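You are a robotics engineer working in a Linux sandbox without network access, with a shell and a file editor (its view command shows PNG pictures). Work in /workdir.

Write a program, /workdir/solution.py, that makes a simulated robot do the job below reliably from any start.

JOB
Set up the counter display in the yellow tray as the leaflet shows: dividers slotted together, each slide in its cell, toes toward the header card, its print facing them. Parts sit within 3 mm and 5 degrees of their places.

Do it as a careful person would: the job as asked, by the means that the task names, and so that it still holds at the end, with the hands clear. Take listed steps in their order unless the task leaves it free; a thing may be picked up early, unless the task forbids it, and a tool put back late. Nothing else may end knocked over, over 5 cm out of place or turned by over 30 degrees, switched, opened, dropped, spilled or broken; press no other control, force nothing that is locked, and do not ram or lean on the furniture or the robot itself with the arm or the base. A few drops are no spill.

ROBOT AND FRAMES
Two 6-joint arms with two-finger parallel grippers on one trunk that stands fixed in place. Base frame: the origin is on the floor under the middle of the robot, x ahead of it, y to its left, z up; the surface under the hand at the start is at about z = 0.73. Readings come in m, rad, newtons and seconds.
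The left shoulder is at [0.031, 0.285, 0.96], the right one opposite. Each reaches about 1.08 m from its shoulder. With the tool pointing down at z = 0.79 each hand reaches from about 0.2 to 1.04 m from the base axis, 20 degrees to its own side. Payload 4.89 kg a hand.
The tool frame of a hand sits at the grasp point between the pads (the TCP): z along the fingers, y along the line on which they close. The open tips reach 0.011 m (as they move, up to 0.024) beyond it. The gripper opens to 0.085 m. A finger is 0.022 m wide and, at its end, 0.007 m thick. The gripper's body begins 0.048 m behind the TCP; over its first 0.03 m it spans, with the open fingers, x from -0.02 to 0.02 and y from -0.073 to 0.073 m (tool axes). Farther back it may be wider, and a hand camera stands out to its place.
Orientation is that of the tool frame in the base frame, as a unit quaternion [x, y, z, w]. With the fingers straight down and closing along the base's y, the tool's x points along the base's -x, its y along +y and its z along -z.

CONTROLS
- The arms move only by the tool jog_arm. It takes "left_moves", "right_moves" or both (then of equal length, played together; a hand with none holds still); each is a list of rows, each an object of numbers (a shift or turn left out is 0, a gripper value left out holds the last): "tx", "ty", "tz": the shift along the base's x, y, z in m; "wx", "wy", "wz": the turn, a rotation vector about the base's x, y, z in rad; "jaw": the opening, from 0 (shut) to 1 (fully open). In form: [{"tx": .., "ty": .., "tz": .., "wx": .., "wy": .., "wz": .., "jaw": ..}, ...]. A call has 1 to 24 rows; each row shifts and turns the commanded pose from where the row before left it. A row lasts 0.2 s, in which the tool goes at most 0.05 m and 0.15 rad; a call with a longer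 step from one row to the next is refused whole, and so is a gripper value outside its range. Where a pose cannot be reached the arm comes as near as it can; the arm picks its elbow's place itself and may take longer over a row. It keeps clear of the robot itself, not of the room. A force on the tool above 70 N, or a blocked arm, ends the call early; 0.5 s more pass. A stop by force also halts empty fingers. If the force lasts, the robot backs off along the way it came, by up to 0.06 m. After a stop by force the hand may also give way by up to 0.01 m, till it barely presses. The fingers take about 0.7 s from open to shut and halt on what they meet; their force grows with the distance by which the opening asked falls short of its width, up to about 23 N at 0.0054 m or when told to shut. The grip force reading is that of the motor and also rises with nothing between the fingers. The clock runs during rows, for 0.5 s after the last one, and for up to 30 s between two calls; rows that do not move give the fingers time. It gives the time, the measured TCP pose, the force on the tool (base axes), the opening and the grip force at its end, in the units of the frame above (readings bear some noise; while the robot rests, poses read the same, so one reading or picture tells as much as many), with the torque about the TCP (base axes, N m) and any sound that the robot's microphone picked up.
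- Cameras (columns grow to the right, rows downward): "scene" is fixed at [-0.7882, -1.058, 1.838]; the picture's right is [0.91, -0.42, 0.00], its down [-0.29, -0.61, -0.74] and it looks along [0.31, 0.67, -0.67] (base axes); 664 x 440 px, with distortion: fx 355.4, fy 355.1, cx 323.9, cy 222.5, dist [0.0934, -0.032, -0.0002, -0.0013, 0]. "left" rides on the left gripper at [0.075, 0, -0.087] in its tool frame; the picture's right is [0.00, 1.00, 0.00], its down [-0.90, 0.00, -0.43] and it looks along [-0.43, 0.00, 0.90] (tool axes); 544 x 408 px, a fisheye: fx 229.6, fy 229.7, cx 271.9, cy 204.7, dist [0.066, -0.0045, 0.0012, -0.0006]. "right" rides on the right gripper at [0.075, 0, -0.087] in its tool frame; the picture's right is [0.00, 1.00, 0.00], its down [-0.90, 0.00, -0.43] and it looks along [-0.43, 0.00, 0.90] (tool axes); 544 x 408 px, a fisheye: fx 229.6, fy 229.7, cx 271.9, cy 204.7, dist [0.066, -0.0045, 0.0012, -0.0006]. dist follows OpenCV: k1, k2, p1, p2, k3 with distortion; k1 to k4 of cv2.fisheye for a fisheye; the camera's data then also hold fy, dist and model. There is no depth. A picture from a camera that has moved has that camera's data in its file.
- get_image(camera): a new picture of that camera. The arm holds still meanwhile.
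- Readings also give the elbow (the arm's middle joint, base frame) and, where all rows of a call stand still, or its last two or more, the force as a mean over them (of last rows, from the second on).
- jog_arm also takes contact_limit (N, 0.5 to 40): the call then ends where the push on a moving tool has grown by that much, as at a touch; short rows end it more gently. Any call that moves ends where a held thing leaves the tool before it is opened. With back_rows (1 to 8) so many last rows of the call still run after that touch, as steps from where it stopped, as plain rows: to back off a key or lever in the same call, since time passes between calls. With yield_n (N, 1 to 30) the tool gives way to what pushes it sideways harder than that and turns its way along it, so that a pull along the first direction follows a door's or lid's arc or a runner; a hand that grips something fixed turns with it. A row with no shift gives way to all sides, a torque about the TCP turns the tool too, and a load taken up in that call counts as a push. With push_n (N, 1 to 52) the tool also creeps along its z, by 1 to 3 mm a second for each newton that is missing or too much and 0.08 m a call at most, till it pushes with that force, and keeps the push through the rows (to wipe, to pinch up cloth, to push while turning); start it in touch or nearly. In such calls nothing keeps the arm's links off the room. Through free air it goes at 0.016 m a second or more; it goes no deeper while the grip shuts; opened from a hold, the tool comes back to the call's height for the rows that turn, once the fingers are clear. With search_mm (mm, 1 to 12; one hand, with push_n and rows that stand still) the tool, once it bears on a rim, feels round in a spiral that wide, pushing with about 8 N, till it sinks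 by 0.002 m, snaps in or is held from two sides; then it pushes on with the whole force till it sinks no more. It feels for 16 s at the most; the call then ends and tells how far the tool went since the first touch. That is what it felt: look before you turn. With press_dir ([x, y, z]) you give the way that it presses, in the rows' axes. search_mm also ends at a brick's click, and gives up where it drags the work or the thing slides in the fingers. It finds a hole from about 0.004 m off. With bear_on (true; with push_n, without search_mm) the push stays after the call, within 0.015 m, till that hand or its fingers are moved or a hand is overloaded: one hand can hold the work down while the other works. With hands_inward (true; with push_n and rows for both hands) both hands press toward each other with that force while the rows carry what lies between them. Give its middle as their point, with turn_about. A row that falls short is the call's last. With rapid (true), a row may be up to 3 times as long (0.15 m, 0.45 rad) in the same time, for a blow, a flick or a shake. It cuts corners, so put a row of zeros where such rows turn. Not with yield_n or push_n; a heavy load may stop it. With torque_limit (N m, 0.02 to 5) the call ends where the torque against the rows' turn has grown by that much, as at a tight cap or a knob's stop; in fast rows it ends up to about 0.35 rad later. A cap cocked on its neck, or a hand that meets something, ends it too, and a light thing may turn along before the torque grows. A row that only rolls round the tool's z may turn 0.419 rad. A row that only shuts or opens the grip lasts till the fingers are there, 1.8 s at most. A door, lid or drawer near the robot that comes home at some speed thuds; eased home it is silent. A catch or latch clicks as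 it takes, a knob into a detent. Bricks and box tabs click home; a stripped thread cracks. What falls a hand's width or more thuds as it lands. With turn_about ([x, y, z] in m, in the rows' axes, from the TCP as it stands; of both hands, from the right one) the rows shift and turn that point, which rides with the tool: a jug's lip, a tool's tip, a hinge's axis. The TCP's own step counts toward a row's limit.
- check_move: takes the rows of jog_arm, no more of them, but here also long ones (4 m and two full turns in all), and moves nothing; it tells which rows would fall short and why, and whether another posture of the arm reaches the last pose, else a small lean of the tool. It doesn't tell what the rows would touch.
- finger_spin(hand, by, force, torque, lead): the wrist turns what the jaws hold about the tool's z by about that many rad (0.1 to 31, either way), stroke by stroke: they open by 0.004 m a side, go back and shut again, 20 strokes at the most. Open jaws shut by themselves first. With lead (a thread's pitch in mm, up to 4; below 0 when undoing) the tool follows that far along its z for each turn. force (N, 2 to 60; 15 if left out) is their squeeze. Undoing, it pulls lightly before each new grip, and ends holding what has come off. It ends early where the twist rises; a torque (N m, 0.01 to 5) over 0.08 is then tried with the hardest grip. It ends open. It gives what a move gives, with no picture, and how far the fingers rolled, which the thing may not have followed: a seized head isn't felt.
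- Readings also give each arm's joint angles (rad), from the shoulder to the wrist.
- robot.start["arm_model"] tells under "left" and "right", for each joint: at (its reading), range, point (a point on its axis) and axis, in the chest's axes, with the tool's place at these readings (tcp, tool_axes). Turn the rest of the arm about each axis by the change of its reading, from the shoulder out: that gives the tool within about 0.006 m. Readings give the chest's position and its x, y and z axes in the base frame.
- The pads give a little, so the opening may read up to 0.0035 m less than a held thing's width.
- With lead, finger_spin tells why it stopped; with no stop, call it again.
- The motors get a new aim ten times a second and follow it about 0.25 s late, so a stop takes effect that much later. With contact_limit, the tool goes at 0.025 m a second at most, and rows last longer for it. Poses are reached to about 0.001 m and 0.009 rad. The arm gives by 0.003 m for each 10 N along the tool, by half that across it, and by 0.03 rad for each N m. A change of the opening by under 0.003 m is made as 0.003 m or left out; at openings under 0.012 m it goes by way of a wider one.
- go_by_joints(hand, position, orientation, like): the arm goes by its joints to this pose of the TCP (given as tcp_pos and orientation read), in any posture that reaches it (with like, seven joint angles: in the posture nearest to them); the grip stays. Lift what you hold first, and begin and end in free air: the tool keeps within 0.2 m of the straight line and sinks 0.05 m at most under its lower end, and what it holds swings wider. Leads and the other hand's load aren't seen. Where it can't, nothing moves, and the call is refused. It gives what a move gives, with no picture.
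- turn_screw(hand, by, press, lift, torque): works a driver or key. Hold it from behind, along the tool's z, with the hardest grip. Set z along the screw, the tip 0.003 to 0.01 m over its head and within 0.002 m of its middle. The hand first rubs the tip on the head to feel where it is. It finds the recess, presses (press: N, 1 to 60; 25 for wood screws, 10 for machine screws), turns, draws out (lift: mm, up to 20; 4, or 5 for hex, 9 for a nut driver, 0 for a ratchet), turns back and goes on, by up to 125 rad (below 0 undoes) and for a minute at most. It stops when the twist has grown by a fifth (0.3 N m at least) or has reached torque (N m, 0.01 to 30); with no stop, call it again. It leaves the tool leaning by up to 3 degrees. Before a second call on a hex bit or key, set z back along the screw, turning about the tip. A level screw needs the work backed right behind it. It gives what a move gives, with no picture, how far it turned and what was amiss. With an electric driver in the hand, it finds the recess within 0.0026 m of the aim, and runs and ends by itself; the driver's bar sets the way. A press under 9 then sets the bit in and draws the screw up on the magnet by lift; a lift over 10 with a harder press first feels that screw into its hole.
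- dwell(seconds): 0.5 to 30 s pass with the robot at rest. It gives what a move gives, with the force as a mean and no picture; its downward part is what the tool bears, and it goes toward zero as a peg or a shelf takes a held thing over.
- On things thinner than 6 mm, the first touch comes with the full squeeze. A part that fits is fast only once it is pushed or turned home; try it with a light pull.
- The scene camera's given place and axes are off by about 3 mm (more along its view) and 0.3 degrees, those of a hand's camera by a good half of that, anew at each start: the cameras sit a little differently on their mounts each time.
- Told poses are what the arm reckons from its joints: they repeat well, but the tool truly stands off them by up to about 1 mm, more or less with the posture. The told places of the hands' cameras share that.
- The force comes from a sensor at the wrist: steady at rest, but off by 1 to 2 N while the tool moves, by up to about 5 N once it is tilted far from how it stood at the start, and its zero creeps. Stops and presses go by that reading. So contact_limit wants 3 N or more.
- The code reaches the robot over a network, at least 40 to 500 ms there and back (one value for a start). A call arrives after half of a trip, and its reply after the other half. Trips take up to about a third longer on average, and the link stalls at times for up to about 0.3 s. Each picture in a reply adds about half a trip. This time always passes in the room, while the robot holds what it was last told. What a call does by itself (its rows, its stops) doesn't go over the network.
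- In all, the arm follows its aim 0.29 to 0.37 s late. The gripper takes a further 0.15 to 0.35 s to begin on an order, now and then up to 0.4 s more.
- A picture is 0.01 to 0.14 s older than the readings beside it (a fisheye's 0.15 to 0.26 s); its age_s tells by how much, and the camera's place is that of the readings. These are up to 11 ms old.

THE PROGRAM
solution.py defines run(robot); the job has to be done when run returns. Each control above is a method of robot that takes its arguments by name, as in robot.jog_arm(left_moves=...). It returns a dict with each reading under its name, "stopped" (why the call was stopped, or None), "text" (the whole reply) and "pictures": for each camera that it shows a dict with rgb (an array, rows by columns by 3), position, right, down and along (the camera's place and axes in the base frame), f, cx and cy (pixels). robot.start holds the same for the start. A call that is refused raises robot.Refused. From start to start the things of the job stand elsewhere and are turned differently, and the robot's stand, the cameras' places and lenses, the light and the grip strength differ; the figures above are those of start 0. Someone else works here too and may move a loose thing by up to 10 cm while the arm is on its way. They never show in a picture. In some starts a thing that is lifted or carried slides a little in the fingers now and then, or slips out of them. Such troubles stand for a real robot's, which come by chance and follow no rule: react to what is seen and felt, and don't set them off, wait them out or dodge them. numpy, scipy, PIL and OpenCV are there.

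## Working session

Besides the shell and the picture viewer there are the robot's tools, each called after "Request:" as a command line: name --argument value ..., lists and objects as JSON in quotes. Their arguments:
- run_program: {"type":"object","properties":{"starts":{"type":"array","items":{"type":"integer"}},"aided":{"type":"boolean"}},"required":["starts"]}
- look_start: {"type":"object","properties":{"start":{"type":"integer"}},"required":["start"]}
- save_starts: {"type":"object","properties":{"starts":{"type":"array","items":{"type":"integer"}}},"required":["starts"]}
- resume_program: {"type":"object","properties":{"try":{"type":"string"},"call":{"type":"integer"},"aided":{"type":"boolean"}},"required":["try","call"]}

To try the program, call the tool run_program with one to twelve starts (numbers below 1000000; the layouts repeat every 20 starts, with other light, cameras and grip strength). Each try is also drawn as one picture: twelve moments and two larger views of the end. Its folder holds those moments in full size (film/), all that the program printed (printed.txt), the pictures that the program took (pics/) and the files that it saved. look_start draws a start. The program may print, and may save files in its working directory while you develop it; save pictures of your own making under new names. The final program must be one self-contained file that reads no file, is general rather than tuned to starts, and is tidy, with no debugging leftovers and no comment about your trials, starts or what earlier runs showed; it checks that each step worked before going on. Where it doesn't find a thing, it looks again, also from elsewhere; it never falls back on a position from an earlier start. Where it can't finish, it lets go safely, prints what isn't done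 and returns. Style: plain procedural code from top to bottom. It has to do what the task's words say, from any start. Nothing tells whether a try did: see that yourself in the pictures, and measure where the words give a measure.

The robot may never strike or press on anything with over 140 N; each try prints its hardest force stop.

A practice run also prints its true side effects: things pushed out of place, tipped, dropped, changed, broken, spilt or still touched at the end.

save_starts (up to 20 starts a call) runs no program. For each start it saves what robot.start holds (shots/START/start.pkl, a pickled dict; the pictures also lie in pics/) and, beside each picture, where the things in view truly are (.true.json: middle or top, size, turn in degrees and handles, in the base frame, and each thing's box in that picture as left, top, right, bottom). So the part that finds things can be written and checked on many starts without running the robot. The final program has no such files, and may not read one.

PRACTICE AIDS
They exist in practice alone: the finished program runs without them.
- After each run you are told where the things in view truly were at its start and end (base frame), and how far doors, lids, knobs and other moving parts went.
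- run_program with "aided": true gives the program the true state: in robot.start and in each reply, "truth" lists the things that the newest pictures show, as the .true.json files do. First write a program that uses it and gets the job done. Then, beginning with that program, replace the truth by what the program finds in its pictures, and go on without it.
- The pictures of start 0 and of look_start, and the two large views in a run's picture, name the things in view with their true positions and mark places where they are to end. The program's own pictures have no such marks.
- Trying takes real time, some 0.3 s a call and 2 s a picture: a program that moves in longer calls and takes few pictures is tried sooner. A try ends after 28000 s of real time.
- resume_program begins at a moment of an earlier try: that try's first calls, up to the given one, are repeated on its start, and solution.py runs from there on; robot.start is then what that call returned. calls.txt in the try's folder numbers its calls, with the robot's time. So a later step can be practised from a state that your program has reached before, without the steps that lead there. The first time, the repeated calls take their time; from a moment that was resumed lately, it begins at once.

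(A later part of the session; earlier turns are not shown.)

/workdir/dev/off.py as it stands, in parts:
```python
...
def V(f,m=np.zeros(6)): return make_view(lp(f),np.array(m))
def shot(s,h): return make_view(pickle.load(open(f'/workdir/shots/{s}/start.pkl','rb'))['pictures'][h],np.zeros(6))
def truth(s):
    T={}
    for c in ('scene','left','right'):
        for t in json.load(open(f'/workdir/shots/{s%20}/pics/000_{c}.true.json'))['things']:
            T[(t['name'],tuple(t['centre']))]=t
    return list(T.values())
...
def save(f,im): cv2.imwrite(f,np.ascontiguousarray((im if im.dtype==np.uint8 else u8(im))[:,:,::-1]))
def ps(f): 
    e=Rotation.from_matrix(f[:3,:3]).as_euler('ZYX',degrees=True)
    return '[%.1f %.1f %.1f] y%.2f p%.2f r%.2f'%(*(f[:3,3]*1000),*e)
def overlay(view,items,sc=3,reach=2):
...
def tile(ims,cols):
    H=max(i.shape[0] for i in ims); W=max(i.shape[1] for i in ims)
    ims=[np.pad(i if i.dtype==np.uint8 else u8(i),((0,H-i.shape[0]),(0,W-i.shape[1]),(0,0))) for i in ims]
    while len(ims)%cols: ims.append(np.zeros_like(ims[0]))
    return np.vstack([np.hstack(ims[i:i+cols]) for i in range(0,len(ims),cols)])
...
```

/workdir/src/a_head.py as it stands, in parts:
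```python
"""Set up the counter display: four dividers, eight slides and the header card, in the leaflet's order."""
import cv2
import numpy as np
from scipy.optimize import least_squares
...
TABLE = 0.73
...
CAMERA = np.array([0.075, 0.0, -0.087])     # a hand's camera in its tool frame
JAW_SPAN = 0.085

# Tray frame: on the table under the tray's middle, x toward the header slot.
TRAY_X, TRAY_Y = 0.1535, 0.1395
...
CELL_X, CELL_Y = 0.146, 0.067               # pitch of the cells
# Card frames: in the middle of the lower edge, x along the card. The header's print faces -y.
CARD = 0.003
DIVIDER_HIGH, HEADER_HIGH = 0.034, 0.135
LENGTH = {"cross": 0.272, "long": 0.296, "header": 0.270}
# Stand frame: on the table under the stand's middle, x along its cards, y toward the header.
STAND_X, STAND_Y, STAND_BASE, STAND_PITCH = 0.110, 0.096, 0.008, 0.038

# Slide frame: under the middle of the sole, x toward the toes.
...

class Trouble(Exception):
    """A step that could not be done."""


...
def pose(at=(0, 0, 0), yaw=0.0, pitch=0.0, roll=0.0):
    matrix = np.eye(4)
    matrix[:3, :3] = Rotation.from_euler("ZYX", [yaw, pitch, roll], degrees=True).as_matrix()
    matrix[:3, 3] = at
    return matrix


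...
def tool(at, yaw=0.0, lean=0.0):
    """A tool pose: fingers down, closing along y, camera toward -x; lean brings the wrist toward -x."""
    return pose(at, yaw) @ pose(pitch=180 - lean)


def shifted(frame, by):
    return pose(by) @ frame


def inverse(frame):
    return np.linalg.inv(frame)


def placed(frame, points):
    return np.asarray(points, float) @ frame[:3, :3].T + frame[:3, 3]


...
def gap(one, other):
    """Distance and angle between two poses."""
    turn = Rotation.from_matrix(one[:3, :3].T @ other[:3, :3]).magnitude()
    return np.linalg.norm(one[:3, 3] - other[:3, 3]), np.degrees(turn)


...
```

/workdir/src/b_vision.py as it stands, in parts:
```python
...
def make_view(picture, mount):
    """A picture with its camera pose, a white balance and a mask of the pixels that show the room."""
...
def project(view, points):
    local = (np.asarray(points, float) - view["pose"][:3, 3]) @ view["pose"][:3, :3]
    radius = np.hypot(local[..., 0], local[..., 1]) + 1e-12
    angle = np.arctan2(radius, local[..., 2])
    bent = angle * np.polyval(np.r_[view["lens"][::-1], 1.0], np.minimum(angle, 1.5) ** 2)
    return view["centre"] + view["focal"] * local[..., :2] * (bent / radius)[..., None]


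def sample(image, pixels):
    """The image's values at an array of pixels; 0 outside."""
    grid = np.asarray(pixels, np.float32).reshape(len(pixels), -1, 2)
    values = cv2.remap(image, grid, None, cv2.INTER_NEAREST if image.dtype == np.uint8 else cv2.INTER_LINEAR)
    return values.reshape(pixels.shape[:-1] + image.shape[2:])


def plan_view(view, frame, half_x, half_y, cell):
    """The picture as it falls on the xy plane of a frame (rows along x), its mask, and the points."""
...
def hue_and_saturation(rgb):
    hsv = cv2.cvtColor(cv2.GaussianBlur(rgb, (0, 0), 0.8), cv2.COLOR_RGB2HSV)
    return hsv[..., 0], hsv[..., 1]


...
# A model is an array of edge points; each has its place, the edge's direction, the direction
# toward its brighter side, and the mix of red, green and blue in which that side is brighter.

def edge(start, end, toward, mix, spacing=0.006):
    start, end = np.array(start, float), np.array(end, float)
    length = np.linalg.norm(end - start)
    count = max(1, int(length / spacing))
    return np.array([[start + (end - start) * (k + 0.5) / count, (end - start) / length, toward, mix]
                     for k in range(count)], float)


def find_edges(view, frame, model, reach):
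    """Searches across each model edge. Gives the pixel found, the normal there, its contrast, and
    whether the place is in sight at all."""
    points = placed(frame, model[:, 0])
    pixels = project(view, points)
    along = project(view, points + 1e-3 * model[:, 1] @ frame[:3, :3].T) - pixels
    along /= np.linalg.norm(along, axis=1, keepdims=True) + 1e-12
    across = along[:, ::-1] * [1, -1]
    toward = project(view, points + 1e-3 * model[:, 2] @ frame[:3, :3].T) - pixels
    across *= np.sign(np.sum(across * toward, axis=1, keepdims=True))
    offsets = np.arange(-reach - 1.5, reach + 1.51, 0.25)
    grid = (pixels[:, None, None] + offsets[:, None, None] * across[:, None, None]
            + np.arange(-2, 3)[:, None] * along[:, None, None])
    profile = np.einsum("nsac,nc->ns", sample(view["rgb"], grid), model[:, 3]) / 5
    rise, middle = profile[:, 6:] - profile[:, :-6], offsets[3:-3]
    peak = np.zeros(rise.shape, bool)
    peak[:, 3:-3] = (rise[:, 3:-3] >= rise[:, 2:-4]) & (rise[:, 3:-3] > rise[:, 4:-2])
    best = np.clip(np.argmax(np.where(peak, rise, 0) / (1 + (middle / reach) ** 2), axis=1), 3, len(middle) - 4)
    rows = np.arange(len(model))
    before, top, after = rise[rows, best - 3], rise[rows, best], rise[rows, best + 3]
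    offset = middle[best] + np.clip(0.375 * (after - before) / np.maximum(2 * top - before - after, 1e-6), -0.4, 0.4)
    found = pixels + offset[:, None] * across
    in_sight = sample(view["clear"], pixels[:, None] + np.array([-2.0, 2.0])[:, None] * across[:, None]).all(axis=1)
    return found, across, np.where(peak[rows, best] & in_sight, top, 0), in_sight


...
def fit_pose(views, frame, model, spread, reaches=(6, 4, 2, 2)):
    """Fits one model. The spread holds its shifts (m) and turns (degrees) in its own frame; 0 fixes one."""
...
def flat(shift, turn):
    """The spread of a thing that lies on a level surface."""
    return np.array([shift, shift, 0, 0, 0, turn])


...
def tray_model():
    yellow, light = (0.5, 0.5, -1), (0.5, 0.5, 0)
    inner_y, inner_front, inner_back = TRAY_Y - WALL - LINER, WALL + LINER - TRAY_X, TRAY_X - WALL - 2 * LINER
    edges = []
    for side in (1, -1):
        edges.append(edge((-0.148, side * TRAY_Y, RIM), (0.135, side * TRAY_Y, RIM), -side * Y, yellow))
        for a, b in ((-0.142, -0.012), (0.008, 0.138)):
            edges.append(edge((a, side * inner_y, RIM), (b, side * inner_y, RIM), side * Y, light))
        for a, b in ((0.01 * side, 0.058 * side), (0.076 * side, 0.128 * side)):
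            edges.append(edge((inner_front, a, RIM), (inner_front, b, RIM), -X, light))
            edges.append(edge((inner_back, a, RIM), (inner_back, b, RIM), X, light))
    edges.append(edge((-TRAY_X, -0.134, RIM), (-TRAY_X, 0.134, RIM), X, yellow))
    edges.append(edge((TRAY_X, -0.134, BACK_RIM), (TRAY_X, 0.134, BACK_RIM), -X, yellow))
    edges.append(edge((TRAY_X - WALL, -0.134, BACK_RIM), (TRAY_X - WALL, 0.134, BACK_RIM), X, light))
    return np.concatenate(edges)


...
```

View /tmp/a.png

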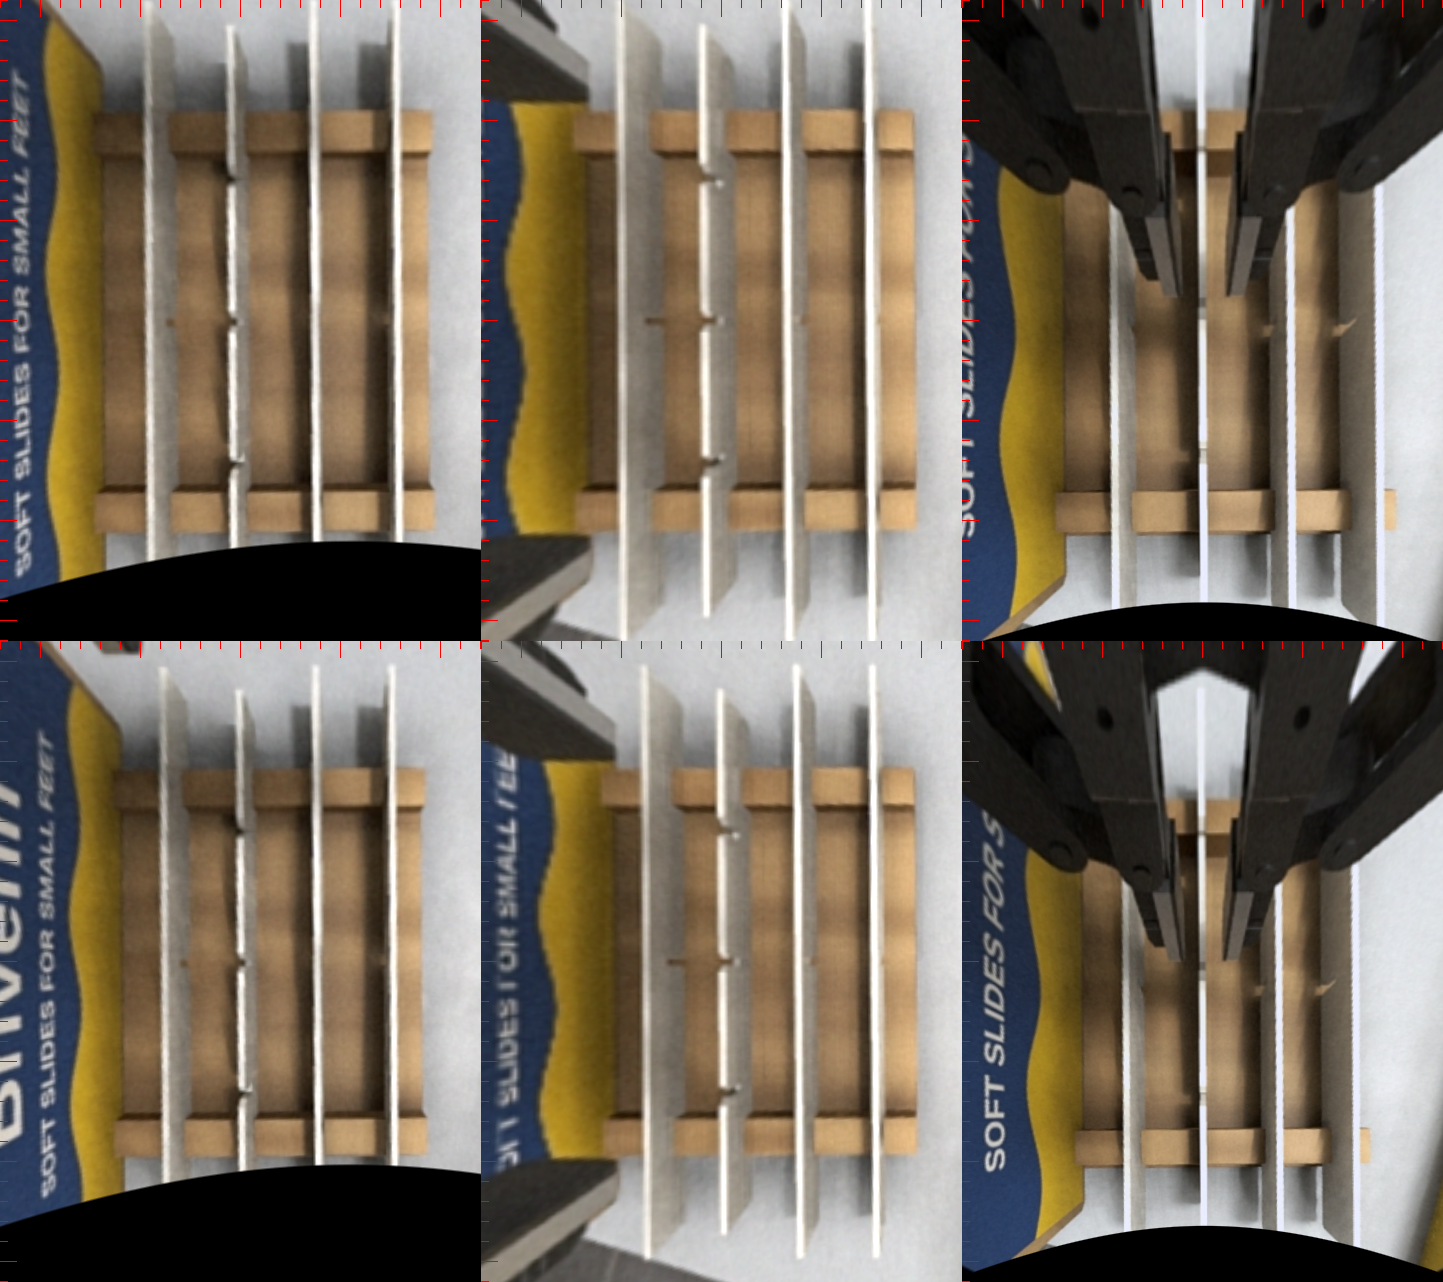

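```bash
cd /workdir; python3 - <<'E'
s=open('/workdir/src/b_vision.py').read()
s=s.replace('''# toward its brighter side, and the mix of red, green and blue in which that side is brighter.
''','''# toward its brighter side, and the mix of red, green and blue in which that side is brighter
# (with the mix ANY, every change of colour counts).
''')
s=s.replace('''    profile = np.einsum("nsac,nc->ns", sample(view["rgb"], grid), model[:, 3]) / 5
    rise, middle = profile[:, 6:] - profile[:, :-6], offsets[3:-3]
''','''    profile = sample(view["rgb"], grid).mean(axis=2)
    change, middle = profile[:, 6:] - profile[:, :-6], offsets[3:-3]
    rise = np.where(model[:, 3].any(axis=1, keepdims=True), np.einsum("nsc,nc->ns", change, model[:, 3]),
                    np.linalg.norm(change, axis=2) / 2)
''')
s=s.replace('''    yellow, light = (0.5, 0.5, -1), (0.5, 0.5, 0)
''','').replace('Y, yellow)','Y, YELLOW)').replace('X, yellow)','X, YELLOW)').replace(', light)',', LIGHT)')
open('/workdir/src/b_vision.py','w').write(s)
s=open('/workdir/src/a_head.py').read()
s=s.replace('''STAND_X, STAND_Y, STAND_BASE, STAND_PITCH = 0.110, 0.096, 0.008, 0.038
''','''STAND_X, STAND_Y, STAND_BASE, STAND_RAIL = 0.105, 0.096, 0.008, 0.022
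STAND_SLOTS, HEADER_SLOT = (-0.076, -0.038, 0.0, 0.038), 0.076
''')
s=s.replace('''

class Trouble''','''YELLOW, BROWN, WHITE, LIGHT, ANY = (0.5, 0.5, -1), (1, 0, -1), (0, 0, 1), (0.5, 0.5, 0), (0, 0, 0)


class Trouble''')
s=s.replace('import cv2\n','from types import SimpleNamespace\n\nimport cv2\n')
s=s.replace('JAW_SPAN = 0.085\n','JAW_SPAN = 0.085\nSIDE = {"left": 1, "right": -1}\n')
open('/workdir/src/a_head.py','w').write(s)
E
cat > src/c_cards.py <<'E'


# ---------------------------------------------------------------- the cards and their stand

def top_model(half, y=0.0, z=DIVIDER_HIGH):
    """The white upper edge of a divider."""
    return np.concatenate([edge((-half, y + side * CARD / 2, z), (half, y + side * CARD / 2, z), -side * Y, WHITE)
                           for side in (1, -1)])


def card_model(kind):
    """The outline of a card, and of its slots, that a camera sees from above and to one side."""
    half, high = LENGTH[kind] / 2, HEADER_HIGH if kind == "header" else DIVIDER_HIGH

    def outline(view, frame):
        camera = placed(inverse(frame), view["pose"][:3, 3])
        near = np.sign(camera[1]) * CARD / 2
        edges = [edge((0.004 - half, near, 0), (half - 0.004, near, 0), Z, ANY),
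                 edge((0.004 - half, -near, high), (half - 0.004, -near, high), -Z, ANY)]
        for end in (half, -half):
            y = -near if (camera[0] - end) * end > 0 else near
            edges.append(edge((end, y, 0.003), (end, y, high - 0.003), -X * np.sign(end), ANY, 0.003))
        low, top = (0.003, 0.015) if kind == "long" else (0.019, 0.029)
        for slot in {"cross": (-CELL_Y, 0, CELL_Y), "long": (0,), "header": ()}[kind]:
            for side in (1, -1):
                x = slot + side * SLOT / 2
                y = -near if (camera[0] - x) * side < 0 else near
                edges.append(edge((x, y, low), (x, y, top), -side * X, YELLOW, 0.002))
        return np.concatenate(edges)

    return outline


def stand_model(slots):
    """The stand with dividers in these slots."""
    edges = [edge((-0.08, -STAND_Y, STAND_BASE), (0.08, -STAND_Y, STAND_BASE), Y, BROWN, 0.004)]
    for side in (1, -1):
        for y in STAND_SLOTS:
            edges.append(edge((side * STAND_X, y + 0.01, STAND_RAIL), (side * STAND_X, y + 0.028, STAND_RAIL),
                              -side * X, BROWN, 0.003))
    return np.concatenate(edges + [top_model(0.1, y, STAND_BASE + DIVIDER_HIGH) for y in slots])


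def search_stand(view, slots):
    """The stand's pose from a picture taken above it, or None."""
    cell, size = 0.003, 101
    rgb, clear, points = plan_view(view, pose((0.7, 0.2, TABLE + STAND_BASE + DIVIDER_HIGH)), 0.5, 0.6, cell)
    hue, saturation = hue_and_saturation(rgb)
    brown = ((hue > 15) & (hue < 42) & (saturation > 0.25) & (saturation < 0.7) & clear).astype(np.float32)
    ridge = cv2.morphologyEx(rgb[..., 2], cv2.MORPH_TOPHAT, np.ones((5, 5), np.uint8))
    ridge = cv2.GaussianBlur(np.clip(ridge / 0.2, 0, 1) * cv2.dilate(brown, np.ones((7, 7), np.uint8)), (0, 0), 1)
    x, y = (np.indices((size, size)) - size // 2) * cell
    guesses = []
    for yaw in range(0, 360, 4):
        along, across, _ = np.moveaxis(placed(pose(yaw=-yaw), np.dstack([x, y, 0 * x])), -1, 0)
        inside = (np.abs(along) < 0.09) & (np.abs(across + 0.01) < 0.075)
        around = (np.abs(along) < 0.125) & (np.abs(across + 0.03) < 0.095) & ~inside
        score = cv2.filter2D(brown, -1, inside / inside.sum() - 0.5 * around / around.sum())
        for slot in slots:
            line = (np.abs(along) < 0.09) & (np.abs(across - slot) < cell * 0.7)
            score += cv2.filter2D(ridge, -1, line / line.sum() / len(slots))
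        best = np.unravel_index(np.argmax(score), score.shape)
        guesses.append((score[best], yaw, *points[best][:2]))
    fits = [fit_pose([view], pose((x, y, TABLE), yaw) @ pose(slip * Y), stand_model(slots), flat(0.015, 4),
                     (10, 6, 3, 2))
            for _, yaw, x, y in sorted(guesses)[-6:] for slip in ((0,) if slots else (-0.02, 0, 0.02))]
    frame, share = max(fits, key=lambda found: found[1])
    return frame if share > 0.6 else None


def notch_depth(view, card):
    """How much darker a divider's upper edge is where the three-slot one has its outer slots."""
    spots = np.array([[(side * CELL_Y + x, 0, DIVIDER_HIGH) for x in (-0.018, -0.001, 0.001, 0.018)]
                      for side in (1, -1)])
    white = sample(view["rgb"], project(view, placed(card, spots)))[..., 2]
    return np.mean(white[:, [0, 3]]) - np.mean(white[:, [1, 2]])
E
sed -i 's/^CARD = 0.003/CARD, SLOT = 0.003, 0.004/' src/a_head.py
mv src/c_things.py src/d_slides.py
cat > src/e_arms.py <<'E'


# ---------------------------------------------------------------- moving and looking
# The work's state w holds the robot, its newest readings and what has been found.

def note(w, reply):
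    for hand in SIDE:
        w.at[hand] = pose(reply[hand + "_tcp_pos"])
        w.at[hand][:3, :3] = Rotation.from_quat(reply[hand + "_orientation"]).as_matrix()
        w.width[hand] = reply[hand + "_grip_width"]
        w.force[hand] = np.array(reply[hand + "_contact_force"])


def jog(w, hand, steps, opening=None, **options):
    """Plays steps (shift and rotation vector) and lets the arm settle. Tells why it stopped early, if it did."""
    rows = [dict(zip(("tx", "ty", "tz", "wx", "wy", "wz"), map(float, step))) for step in steps]
    rows += [{"tz": 0.0} for _ in range(3)]
    if opening is not None:
        rows[0]["jaw"] = float(opening / JAW_SPAN)
    for first in range(0, len(rows), 24):
        reply = w.robot.jog_arm(**{hand + "_moves": rows[first:first + 24]}, **options)
        note(w, reply)
        if reply["stopped"]:
            return reply["stopped"]
    return None


def heading(frame):
    """The yaw of a tool pose."""
    return np.degrees(np.arctan2(-frame[0, 1], frame[1, 1]))


def steps_to(start, target, pace):
    """Even steps between two tool poses; the yaw never passes the wrist's dead end at 180 degrees."""
    spin = heading(target) - heading(start)
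    rest = Rotation.from_matrix((pose(yaw=-spin) @ target @ inverse(start))[:3, :3]).as_rotvec()
    shift = target[:3, 3] - start[:3, 3]
    turn = np.radians(abs(spin)) + np.linalg.norm(rest)
    count = int(max(np.linalg.norm(shift) / pace, turn / min(0.14, pace * 5))) + 1
    turns = [Rotation.from_euler("z", spin * t, degrees=True) * Rotation.from_rotvec(rest * t)
             for t in np.linspace(0, 1, count + 1)]
    return [np.r_[shift / count, (after * before.inv()).as_rotvec()] for before, after in zip(turns, turns[1:])]


def move(w, hand, *targets, pace=0.04, opening=None, **options):
    """Moves the tool through these poses; it is a trouble if it does not get there."""
    route = [w.at[hand], *targets]
    steps = [step for start, end in zip(route, route[1:]) for step in steps_to(start, end, pace)]
    stopped = jog(w, hand, steps, opening, **options)
    distance, angle = gap(w.at[hand], targets[-1])
    if stopped or distance > 0.005 or angle > 2:
        raise Trouble(f"the {hand} hand did not get to its place ({stopped or 'out of reach'})")


def feel(w, hand, shift, force=4, pace=0.004):
    """Shifts the tool gently until it touches. Tells whether it did."""
    count = int(np.linalg.norm(shift) / pace) + 1
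    return jog(w, hand, [np.r_[shift, 0, 0, 0] / count] * count, contact_limit=force) is not None


def set_jaws(w, hand, opening):
    jog(w, hand, [], opening)


def slack(hand, target):
    """How much farther the arm could stretch than it must for this tool pose."""
    wrist = target[:3, 3] - 0.242 * target[:3, 2] - (0.06, 0.42 * SIDE[hand], 0.96)
    azimuth = np.arctan2(wrist[1], wrist[0]) + SIDE[hand] * np.arcsin(0.127 / max(np.hypot(*wrist[:2]), 0.2))
    ahead = np.array([np.cos(azimuth), np.sin(azimuth), 0])
    link = np.cross(target[:3, 2], np.cross(Z, ahead))
    joint = wrist - 0.1 * link / np.linalg.norm(link)
    return 0.817 - np.hypot(joint @ ahead, joint[2])


def within_reach(hand, target):
    """The pose itself, or one nearer to the arm if it is too far away."""
    toward = np.array([0.06 - target[0, 3], 0.42 * SIDE[hand] - target[1, 3], 0])
    while slack(hand, target) < SPARE:
        target = shifted(target, 0.005 * toward / np.linalg.norm(toward))
    return target


def raised(frame, height):
    return shifted(frame, max(0, height - frame[2, 3]) * Z)


def travel(w, hand, target, height=TABLE + 0.19, **options):
    """Goes up to this height, across, and down to the target."""
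    corners = [within_reach(hand, raised(frame, height)) for frame in (w.at[hand], target) if frame[2, 3] < height]
    move(w, hand, *corners, target, **options)


def park(w, hand):
    travel(w, hand, tool((0.45, 0.45 * SIDE[hand], TABLE + 0.27)))


def camera_at(at, yaw=0.0, lean=0.0):
    """The tool pose that puts the hand's camera at this point."""
    return tool(at, yaw, lean) @ pose(-CAMERA)


def look(w, hand):
    return make_view(w.robot.get_image(camera=hand)["pictures"][hand], w.mount[hand])


def look_from(w, hand, target):
    travel(w, hand, within_reach(hand, target), opening=JAW_SPAN)
    return look(w, hand)


def facing(frame):
    """The frame, turned half round if need be so that its x points away from the robot."""
    return frame if frame[0, 0] >= 0 else frame @ pose(yaw=180)


def camera_over(frame, at, yaw=0.0, lean=0.0):
    """As camera_at, but relative to a thing's frame as the robot faces it."""
    return facing(frame) @ camera_at(at, yaw, lean)
E
sed -i 's/^SIDE = {"left": 1, "right": -1}/SIDE = {"left": 1, "right": -1}\nSPARE = 0.012                               # stretch that an arm keeps in hand/' src/a_head.py
cat > /tmp/m.py <<'E'
exec(open('/workdir/dev/off.py').read())
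import time
m=np.array([0.432,0.593,-2.15,2.2,-1.96,-4.2])/1000
ims=[]
for f in ['stand0','stand1','stand2','stand3']:
    v=V('runs/003_start0/'+f+'.pkl',m); t=time.time(); s=search_stand(v,STAND_SLOTS); print(s is not None and ps(s),time.time()-t)
    if s is not None: print(fit_pose([v],s,stand_model(STAND_SLOTS),flat(0.002,1))[1],[round(notch_depth(v,s@pose((0,y,STAND_BASE))),2) for y in STAND_SLOTS])
for k in range(20):
    v=shot(k,'left'); s=search_stand(v,STAND_SLOTS); T=[t for t in truth(k) if t['name']=='card stand'][0]
    print(k,T['centre'],T['yaw']+90,(v['pose'][:3,3]-T['centre']).round(2),s is not None and (ps(s),round(fit_pose([v],s,stand_model(STAND_SLOTS),flat(0.002,1))[1],2)))
E
python3 /tmp/m.py
```

```text
False 3.3055078983306885
[572.1 357.5 730.0] y18.37 p0.00 r0.00 3.182795763015747
0.985632183908046 [np.float32(-0.0), np.float32(-0.04), np.float32(0.72), np.float32(0.05)]
[571.4 357.5 730.0] y18.35 p0.00 r0.00 3.1490490436553955
0.9913793103448276 [np.float32(0.01), np.float32(-0.03), np.float32(0.62), np.float32(0.06)]
[570.8 357.3 730.0] y18.25 p0.00 r0.00 3.255063772201538
0.989247311827957 [np.float32(-0.02), np.float32(0.05), np.float32(0.35), np.float32(-0.02)]
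0 [0.572, 0.358, 0.741] 18.0 [-0.12 -0.18  0.39] ('[572.9 357.8 730.0] y18.26 p0.00 r0.00', np.float64(0.98))
1 [0.757, 0.321, 0.741] -5.0 [-0.14 -0.04  0.33] ('[754.0 320.9 730.0] y-5.41 p0.00 r0.00', np.float64(0.99))
2 [0.796, 0.304, 0.741] 27.0 [-0.15 -0.01  0.33] ('[796.5 299.2 730.0] y-153.21 p0.00 r0.00', np.float64(0.82))
3 [0.811, 0.216, 0.741] 14.0 [-0.33 -0.12  0.39] ('[808.8 219.2 730.0] y14.10 p0.00 r0.00', np.float64(0.91))
4 [0.658, 0.462, 0.741] 24.0 [-0.09 -0.    0.35] ('[657.7 464.1 730.0] y24.38 p0.00 r0.00', np.float64(0.87))
5 [0.853, 0.429, 0.741] 1.0 [-0.33 -0.17  0.32] False
6 [0.762, 0.364, 0.741] -7.0 [-0.3  -0.22  0.35] False
7 [0.695, 0.291, 0.741] 8.0 [-0.24 -0.11  0.41] ('[692.6 290.5 730.0] y7.90 p0.00 r0.00', np.float64(0.95))
8 [0.863, 0.279, 0.741] -15.0 [-0.35 -0.16  0.34] ('[849.8 238.8 730.0] y164.56 p0.00 r0.00', np.float64(0.75))
9 [0.768, 0.305, 0.741] -12.0 [-0.2  -0.06  0.32] ('[755.6 304.4 730.0] y-11.57 p0.00 r0.00', np.float64(0.93))
10 [0.729, 0.417, 0.741] -16.0 [-0.17 -0.17  0.37] ('[729.6 416.5 730.0] y-16.40 p0.00 r0.00', np.float64(0.91))
11 [0.733, 0.276, 0.741] 17.0 [-0.26 -0.17  0.36] ('[699.9 265.3 730.0] y16.69 p0.00 r0.00', np.float64(0.9))
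12 [0.756, 0.371, 0.741] 6.0 [-0.11 -0.    0.33] ('[753.9 370.0 730.0] y6.34 p0.00 r0.00', np.float64(0.76))
13 [0.822, 0.356, 0.741] 4.0 [-0.19 -0.02  0.34] ('[819.3 353.7 730.0] y3.78 p0.00 r0.00', np.float64(0.87))
14 [0.683, 0.425, 0.741] 3.0 [-0.1  -0.02  0.38] ('[681.5 424.4 730.0] y2.91 p0.00 r0.00', np.float64(0.95))
15 [0.754, 0.234, 0.741] 16.0 [-0.25 -0.08  0.37] ('[754.8 232.8 730.0] y16.39 p0.00 r0.00', np.float64(0.74))
16 [0.725, 0.372, 0.741] 15.0 [-0.28 -0.15  0.4 ] ('[709.8 366.5 730.0] y14.82 p0.00 r0.00', np.float64(0.96))
17 [0.77, 0.31, 0.741] -18.0 [-0.3  -0.16  0.4 ] False
18 [0.729, 0.364, 0.741] 10.0 [-0.26 -0.22  0.4 ] ('[682.7 352.3 730.0] y10.16 p0.00 r0.00', np.float64(0.77))
19 [0.859, 0.372, 0.741] 9.0 [-0.35 -0.12  0.36] ('[854.8 371.3 730.0] y9.46 p0.00 r0.00', np.float64(0.97))
```

```bash
cd /workdir; python3 - <<'E'
s=open('/workdir/src/c_cards.py').read()
a=s.index('def search_stand'); b=s.index('def notch_depth')
s=s[:a]+'''def is_brown(rgb):
    hue, saturation = hue_and_saturation(rgb)
    return (hue > 15) & (hue < 42) & (saturation > 0.25) & (saturation < 0.7)


def header_share(view, header):
    """How much of this place looks as the header card should: blue in front, brown behind."""
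    rgb, clear, _ = plan_view(view, header @ pose((0, 0, 0.09), roll=90), 0.12, 0.025, 0.005)
    hue, saturation = hue_and_saturation(rgb)
    in_front = placed(inverse(header), view["pose"][:3, 3])[1] < 0
    right = (hue > 195) & (hue < 245) & (saturation > 0.3) if in_front else is_brown(rgb)
    return np.sum(right & clear) / max(clear.sum(), 100)


def in_stand(slot):
    return pose((0, slot, STAND_BASE))


def search_stand(view, slots):
    """The pose of the stand, with the header card and with dividers in these slots, or None."""
    cell, size = 0.004, 81
    below = view["pose"][:2, 3] + 0.2 * view["pose"][:2, 2]
    rgb, clear, points = plan_view(view, pose((*below, TABLE + STAND_BASE + DIVIDER_HIGH)), 0.4, 0.4, cell)
    base = plan_view(view, pose((*below, TABLE + STAND_RAIL)), 0.4, 0.4, cell)[0]
    brown = (is_brown(base) & clear).astype(np.float32)
    ridge = cv2.morphologyEx(rgb[..., 2], cv2.MORPH_TOPHAT, np.ones((5, 5), np.uint8))
    ridge = cv2.GaussianBlur(np.clip(ridge / 0.2, 0, 1) * cv2.dilate(brown, np.ones((7, 7), np.uint8)), (0, 0), 0.8)
    x, y = (np.indices((size, size)) - size // 2) * cell
    guesses = []
    for yaw in range(0, 180, 4):
        along, across, _ = np.moveaxis(placed(pose(yaw=-yaw), np.dstack([x, y, 0 * x])), -1, 0)
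        inside = (np.abs(along) < STAND_X) & (np.abs(across) < 0.085)
        around = (np.abs(along) < 0.13) & (np.abs(across) < 0.11) & ~inside
        filled = cv2.filter2D(brown, -1, np.float32(inside / inside.sum() - 0.5 * around / around.sum()))
        for turn in (1, -1):
            lines = (np.abs(along) < 0.09) & (np.abs(turn * across[..., None] - slots) < cell * 0.7).any(axis=-1)
            score = filled + cv2.filter2D(ridge, -1, np.float32(lines / max(lines.sum(), 1)))
            best = np.unravel_index(np.argmax(score), score.shape)
            guesses.append((score[best], yaw + 90 - 90 * turn, *points[best][:2]))
    starts = [pose((x, y, TABLE), yaw) @ pose(slip * Y) for _, yaw, x, y in sorted(guesses)[-8:]
              for slip in (0, -0.038, 0.038)]
    fits = [fit_pose([view], start, stand_model(slots), flat(0.015, 4), (10, 6, 3, 2))
            for start in starts if header_share(view, start @ in_stand(HEADER_SLOT)) > 0.4]
    frame, share = max(fits, key=lambda found: found[1], default=(None, 0))
    return frame if share > 0.65 else None


'''+s[b:]
open('/workdir/src/c_cards.py','w').write(s)
E
python3 /tmp/m.py
```

```text
[571.9 358.1 730.0] y18.41 p0.00 r0.00 0.6571094989776611
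0.793002915451895 [np.float32(0.03), np.float32(0.04), np.float32(0.5), np.float32(0.02)]
[572.1 357.5 730.0] y18.37 p0.00 r0.00 0.646420955657959
0.985632183908046 [np.float32(-0.0), np.float32(-0.04), np.float32(0.72), np.float32(0.05)]
[571.4 357.5 730.0] y18.35 p0.00 r0.00 0.5260953903198242
0.9913793103448276 [np.float32(0.01), np.float32(-0.03), np.float32(0.62), np.float32(0.06)]
[570.8 357.3 730.0] y18.25 p0.00 r0.00 0.37406420707702637
0.989247311827957 [np.float32(-0.02), np.float32(0.05), np.float32(0.35), np.float32(-0.02)]
0 [0.572, 0.358, 0.741] 18.0 [-0.12 -0.18  0.39] ('[572.8 357.8 730.0] y18.26 p0.00 r0.00', np.float64(0.98))
1 [0.757, 0.321, 0.741] -5.0 [-0.14 -0.04  0.33] ('[754.0 320.9 730.0] y-5.41 p0.00 r0.00', np.float64(0.99))
2 [0.796, 0.304, 0.741] 27.0 [-0.15 -0.01  0.33] ('[813.3 266.3 730.0] y26.85 p0.00 r0.00', np.float64(0.66))
3 [0.811, 0.216, 0.741] 14.0 [-0.33 -0.12  0.39] False
4 [0.658, 0.462, 0.741] 24.0 [-0.09 -0.    0.35] False
5 [0.853, 0.429, 0.741] 1.0 [-0.33 -0.17  0.32] ('[854.5 430.2 730.0] y1.29 p0.00 r0.00', np.float64(0.71))
6 [0.762, 0.364, 0.741] -7.0 [-0.3  -0.22  0.35] ('[764.1 359.2 730.0] y-7.71 p0.00 r0.00', np.float64(0.75))
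7 [0.695, 0.291, 0.741] 8.0 [-0.24 -0.11  0.41] ('[692.6 290.5 730.0] y7.90 p0.00 r0.00', np.float64(0.95))
8 [0.863, 0.279, 0.741] -15.0 [-0.35 -0.16  0.34] False
9 [0.768, 0.305, 0.741] -12.0 [-0.2  -0.06  0.32] ('[761.4 303.2 730.0] y-11.55 p0.00 r0.00', np.float64(0.92))
10 [0.729, 0.417, 0.741] -16.0 [-0.17 -0.17  0.37] ('[729.5 416.5 730.0] y-16.40 p0.00 r0.00', np.float64(0.91))
11 [0.733, 0.276, 0.741] 17.0 [-0.26 -0.17  0.36] ('[734.3 275.6 730.0] y16.65 p0.00 r0.00', np.float64(1.0))
12 [0.756, 0.371, 0.741] 6.0 [-0.11 -0.    0.33] False
13 [0.822, 0.356, 0.741] 4.0 [-0.19 -0.02  0.34] False
14 [0.683, 0.425, 0.741] 3.0 [-0.1  -0.02  0.38] False
15 [0.754, 0.234, 0.741] 16.0 [-0.25 -0.08  0.37] ('[754.8 232.8 730.0] y16.40 p0.00 r0.00', np.float64(0.74))
16 [0.725, 0.372, 0.741] 15.0 [-0.28 -0.15  0.4 ] ('[709.8 366.5 730.0] y14.82 p0.00 r0.00', np.float64(0.96))
17 [0.77, 0.31, 0.741] -18.0 [-0.3  -0.16  0.4 ] False
18 [0.729, 0.364, 0.741] 10.0 [-0.26 -0.22  0.4 ] ('[710.9 357.4 730.0] y10.24 p0.00 r0.00', np.float64(0.83))
19 [0.859, 0.372, 0.741] 9.0 [-0.35 -0.12  0.36] False
```

```bash
cd /workdir; cat > /tmp/m.py <<'E'
exec(open('/workdir/dev/off.py').read())
m=np.array([0.2,0.4,-3.65,2.6,-3.5,-3.4])/1000
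v=V('runs/005_start0/d5.pkl',m); T=pose((0.5798,0.0337,TABLE),2.6)
t,s=fit_pose([v],T,tray_model(),flat(0.004,1.5)); print(ps(t),s)
c0=pose((0.5769,0.0346,0.8176-0.0392),-88)
c,s=fit_pose([v],c0,card_model('cross'),[0.004,0.0005,0.004,0,4,0.3]); print(ps(c),s,ps(inverse(t)@c))
a=overlay(v,[(t,tray_model()),(c,card_model('cross'))],3)[:800]
v=V('runs/005_start0/d7.pkl',m)
t,s=fit_pose([v],T,tray_model(),flat(0.004,1.5)); print(ps(t),s)
c,s=fit_pose([v],t@pose((CROSS_X,0,FLOOR),-90),top_model(0.13),[0,0,0.01,0,4,0]); print(ps(c),s,ps(inverse(t)@c))
b=overlay(v,[(t,tray_model()),(c,top_model(0.13))],3)[:700]
save('/tmp/a.png',tile([a,b],1))
E
python3 /tmp/m.py
```

```text
[577.8 34.7 730.0] y2.62 p0.00 r0.00 0.8236994219653179
[575.6 36.3 778.4] y-88.21 p-0.69 r0.00 0.8925619834710744 [-2.1 1.7 48.4] y-90.83 p-0.69 r0.00
[577.8 34.3 730.0] y2.56 p0.00 r0.00 0.886685552407932
[575.8 34.2 734.9] y-87.44 p-0.09 r0.00 0.5116279069767442 [-2.0 0.0 4.9] y-90.00 p-0.09 r0.00
```

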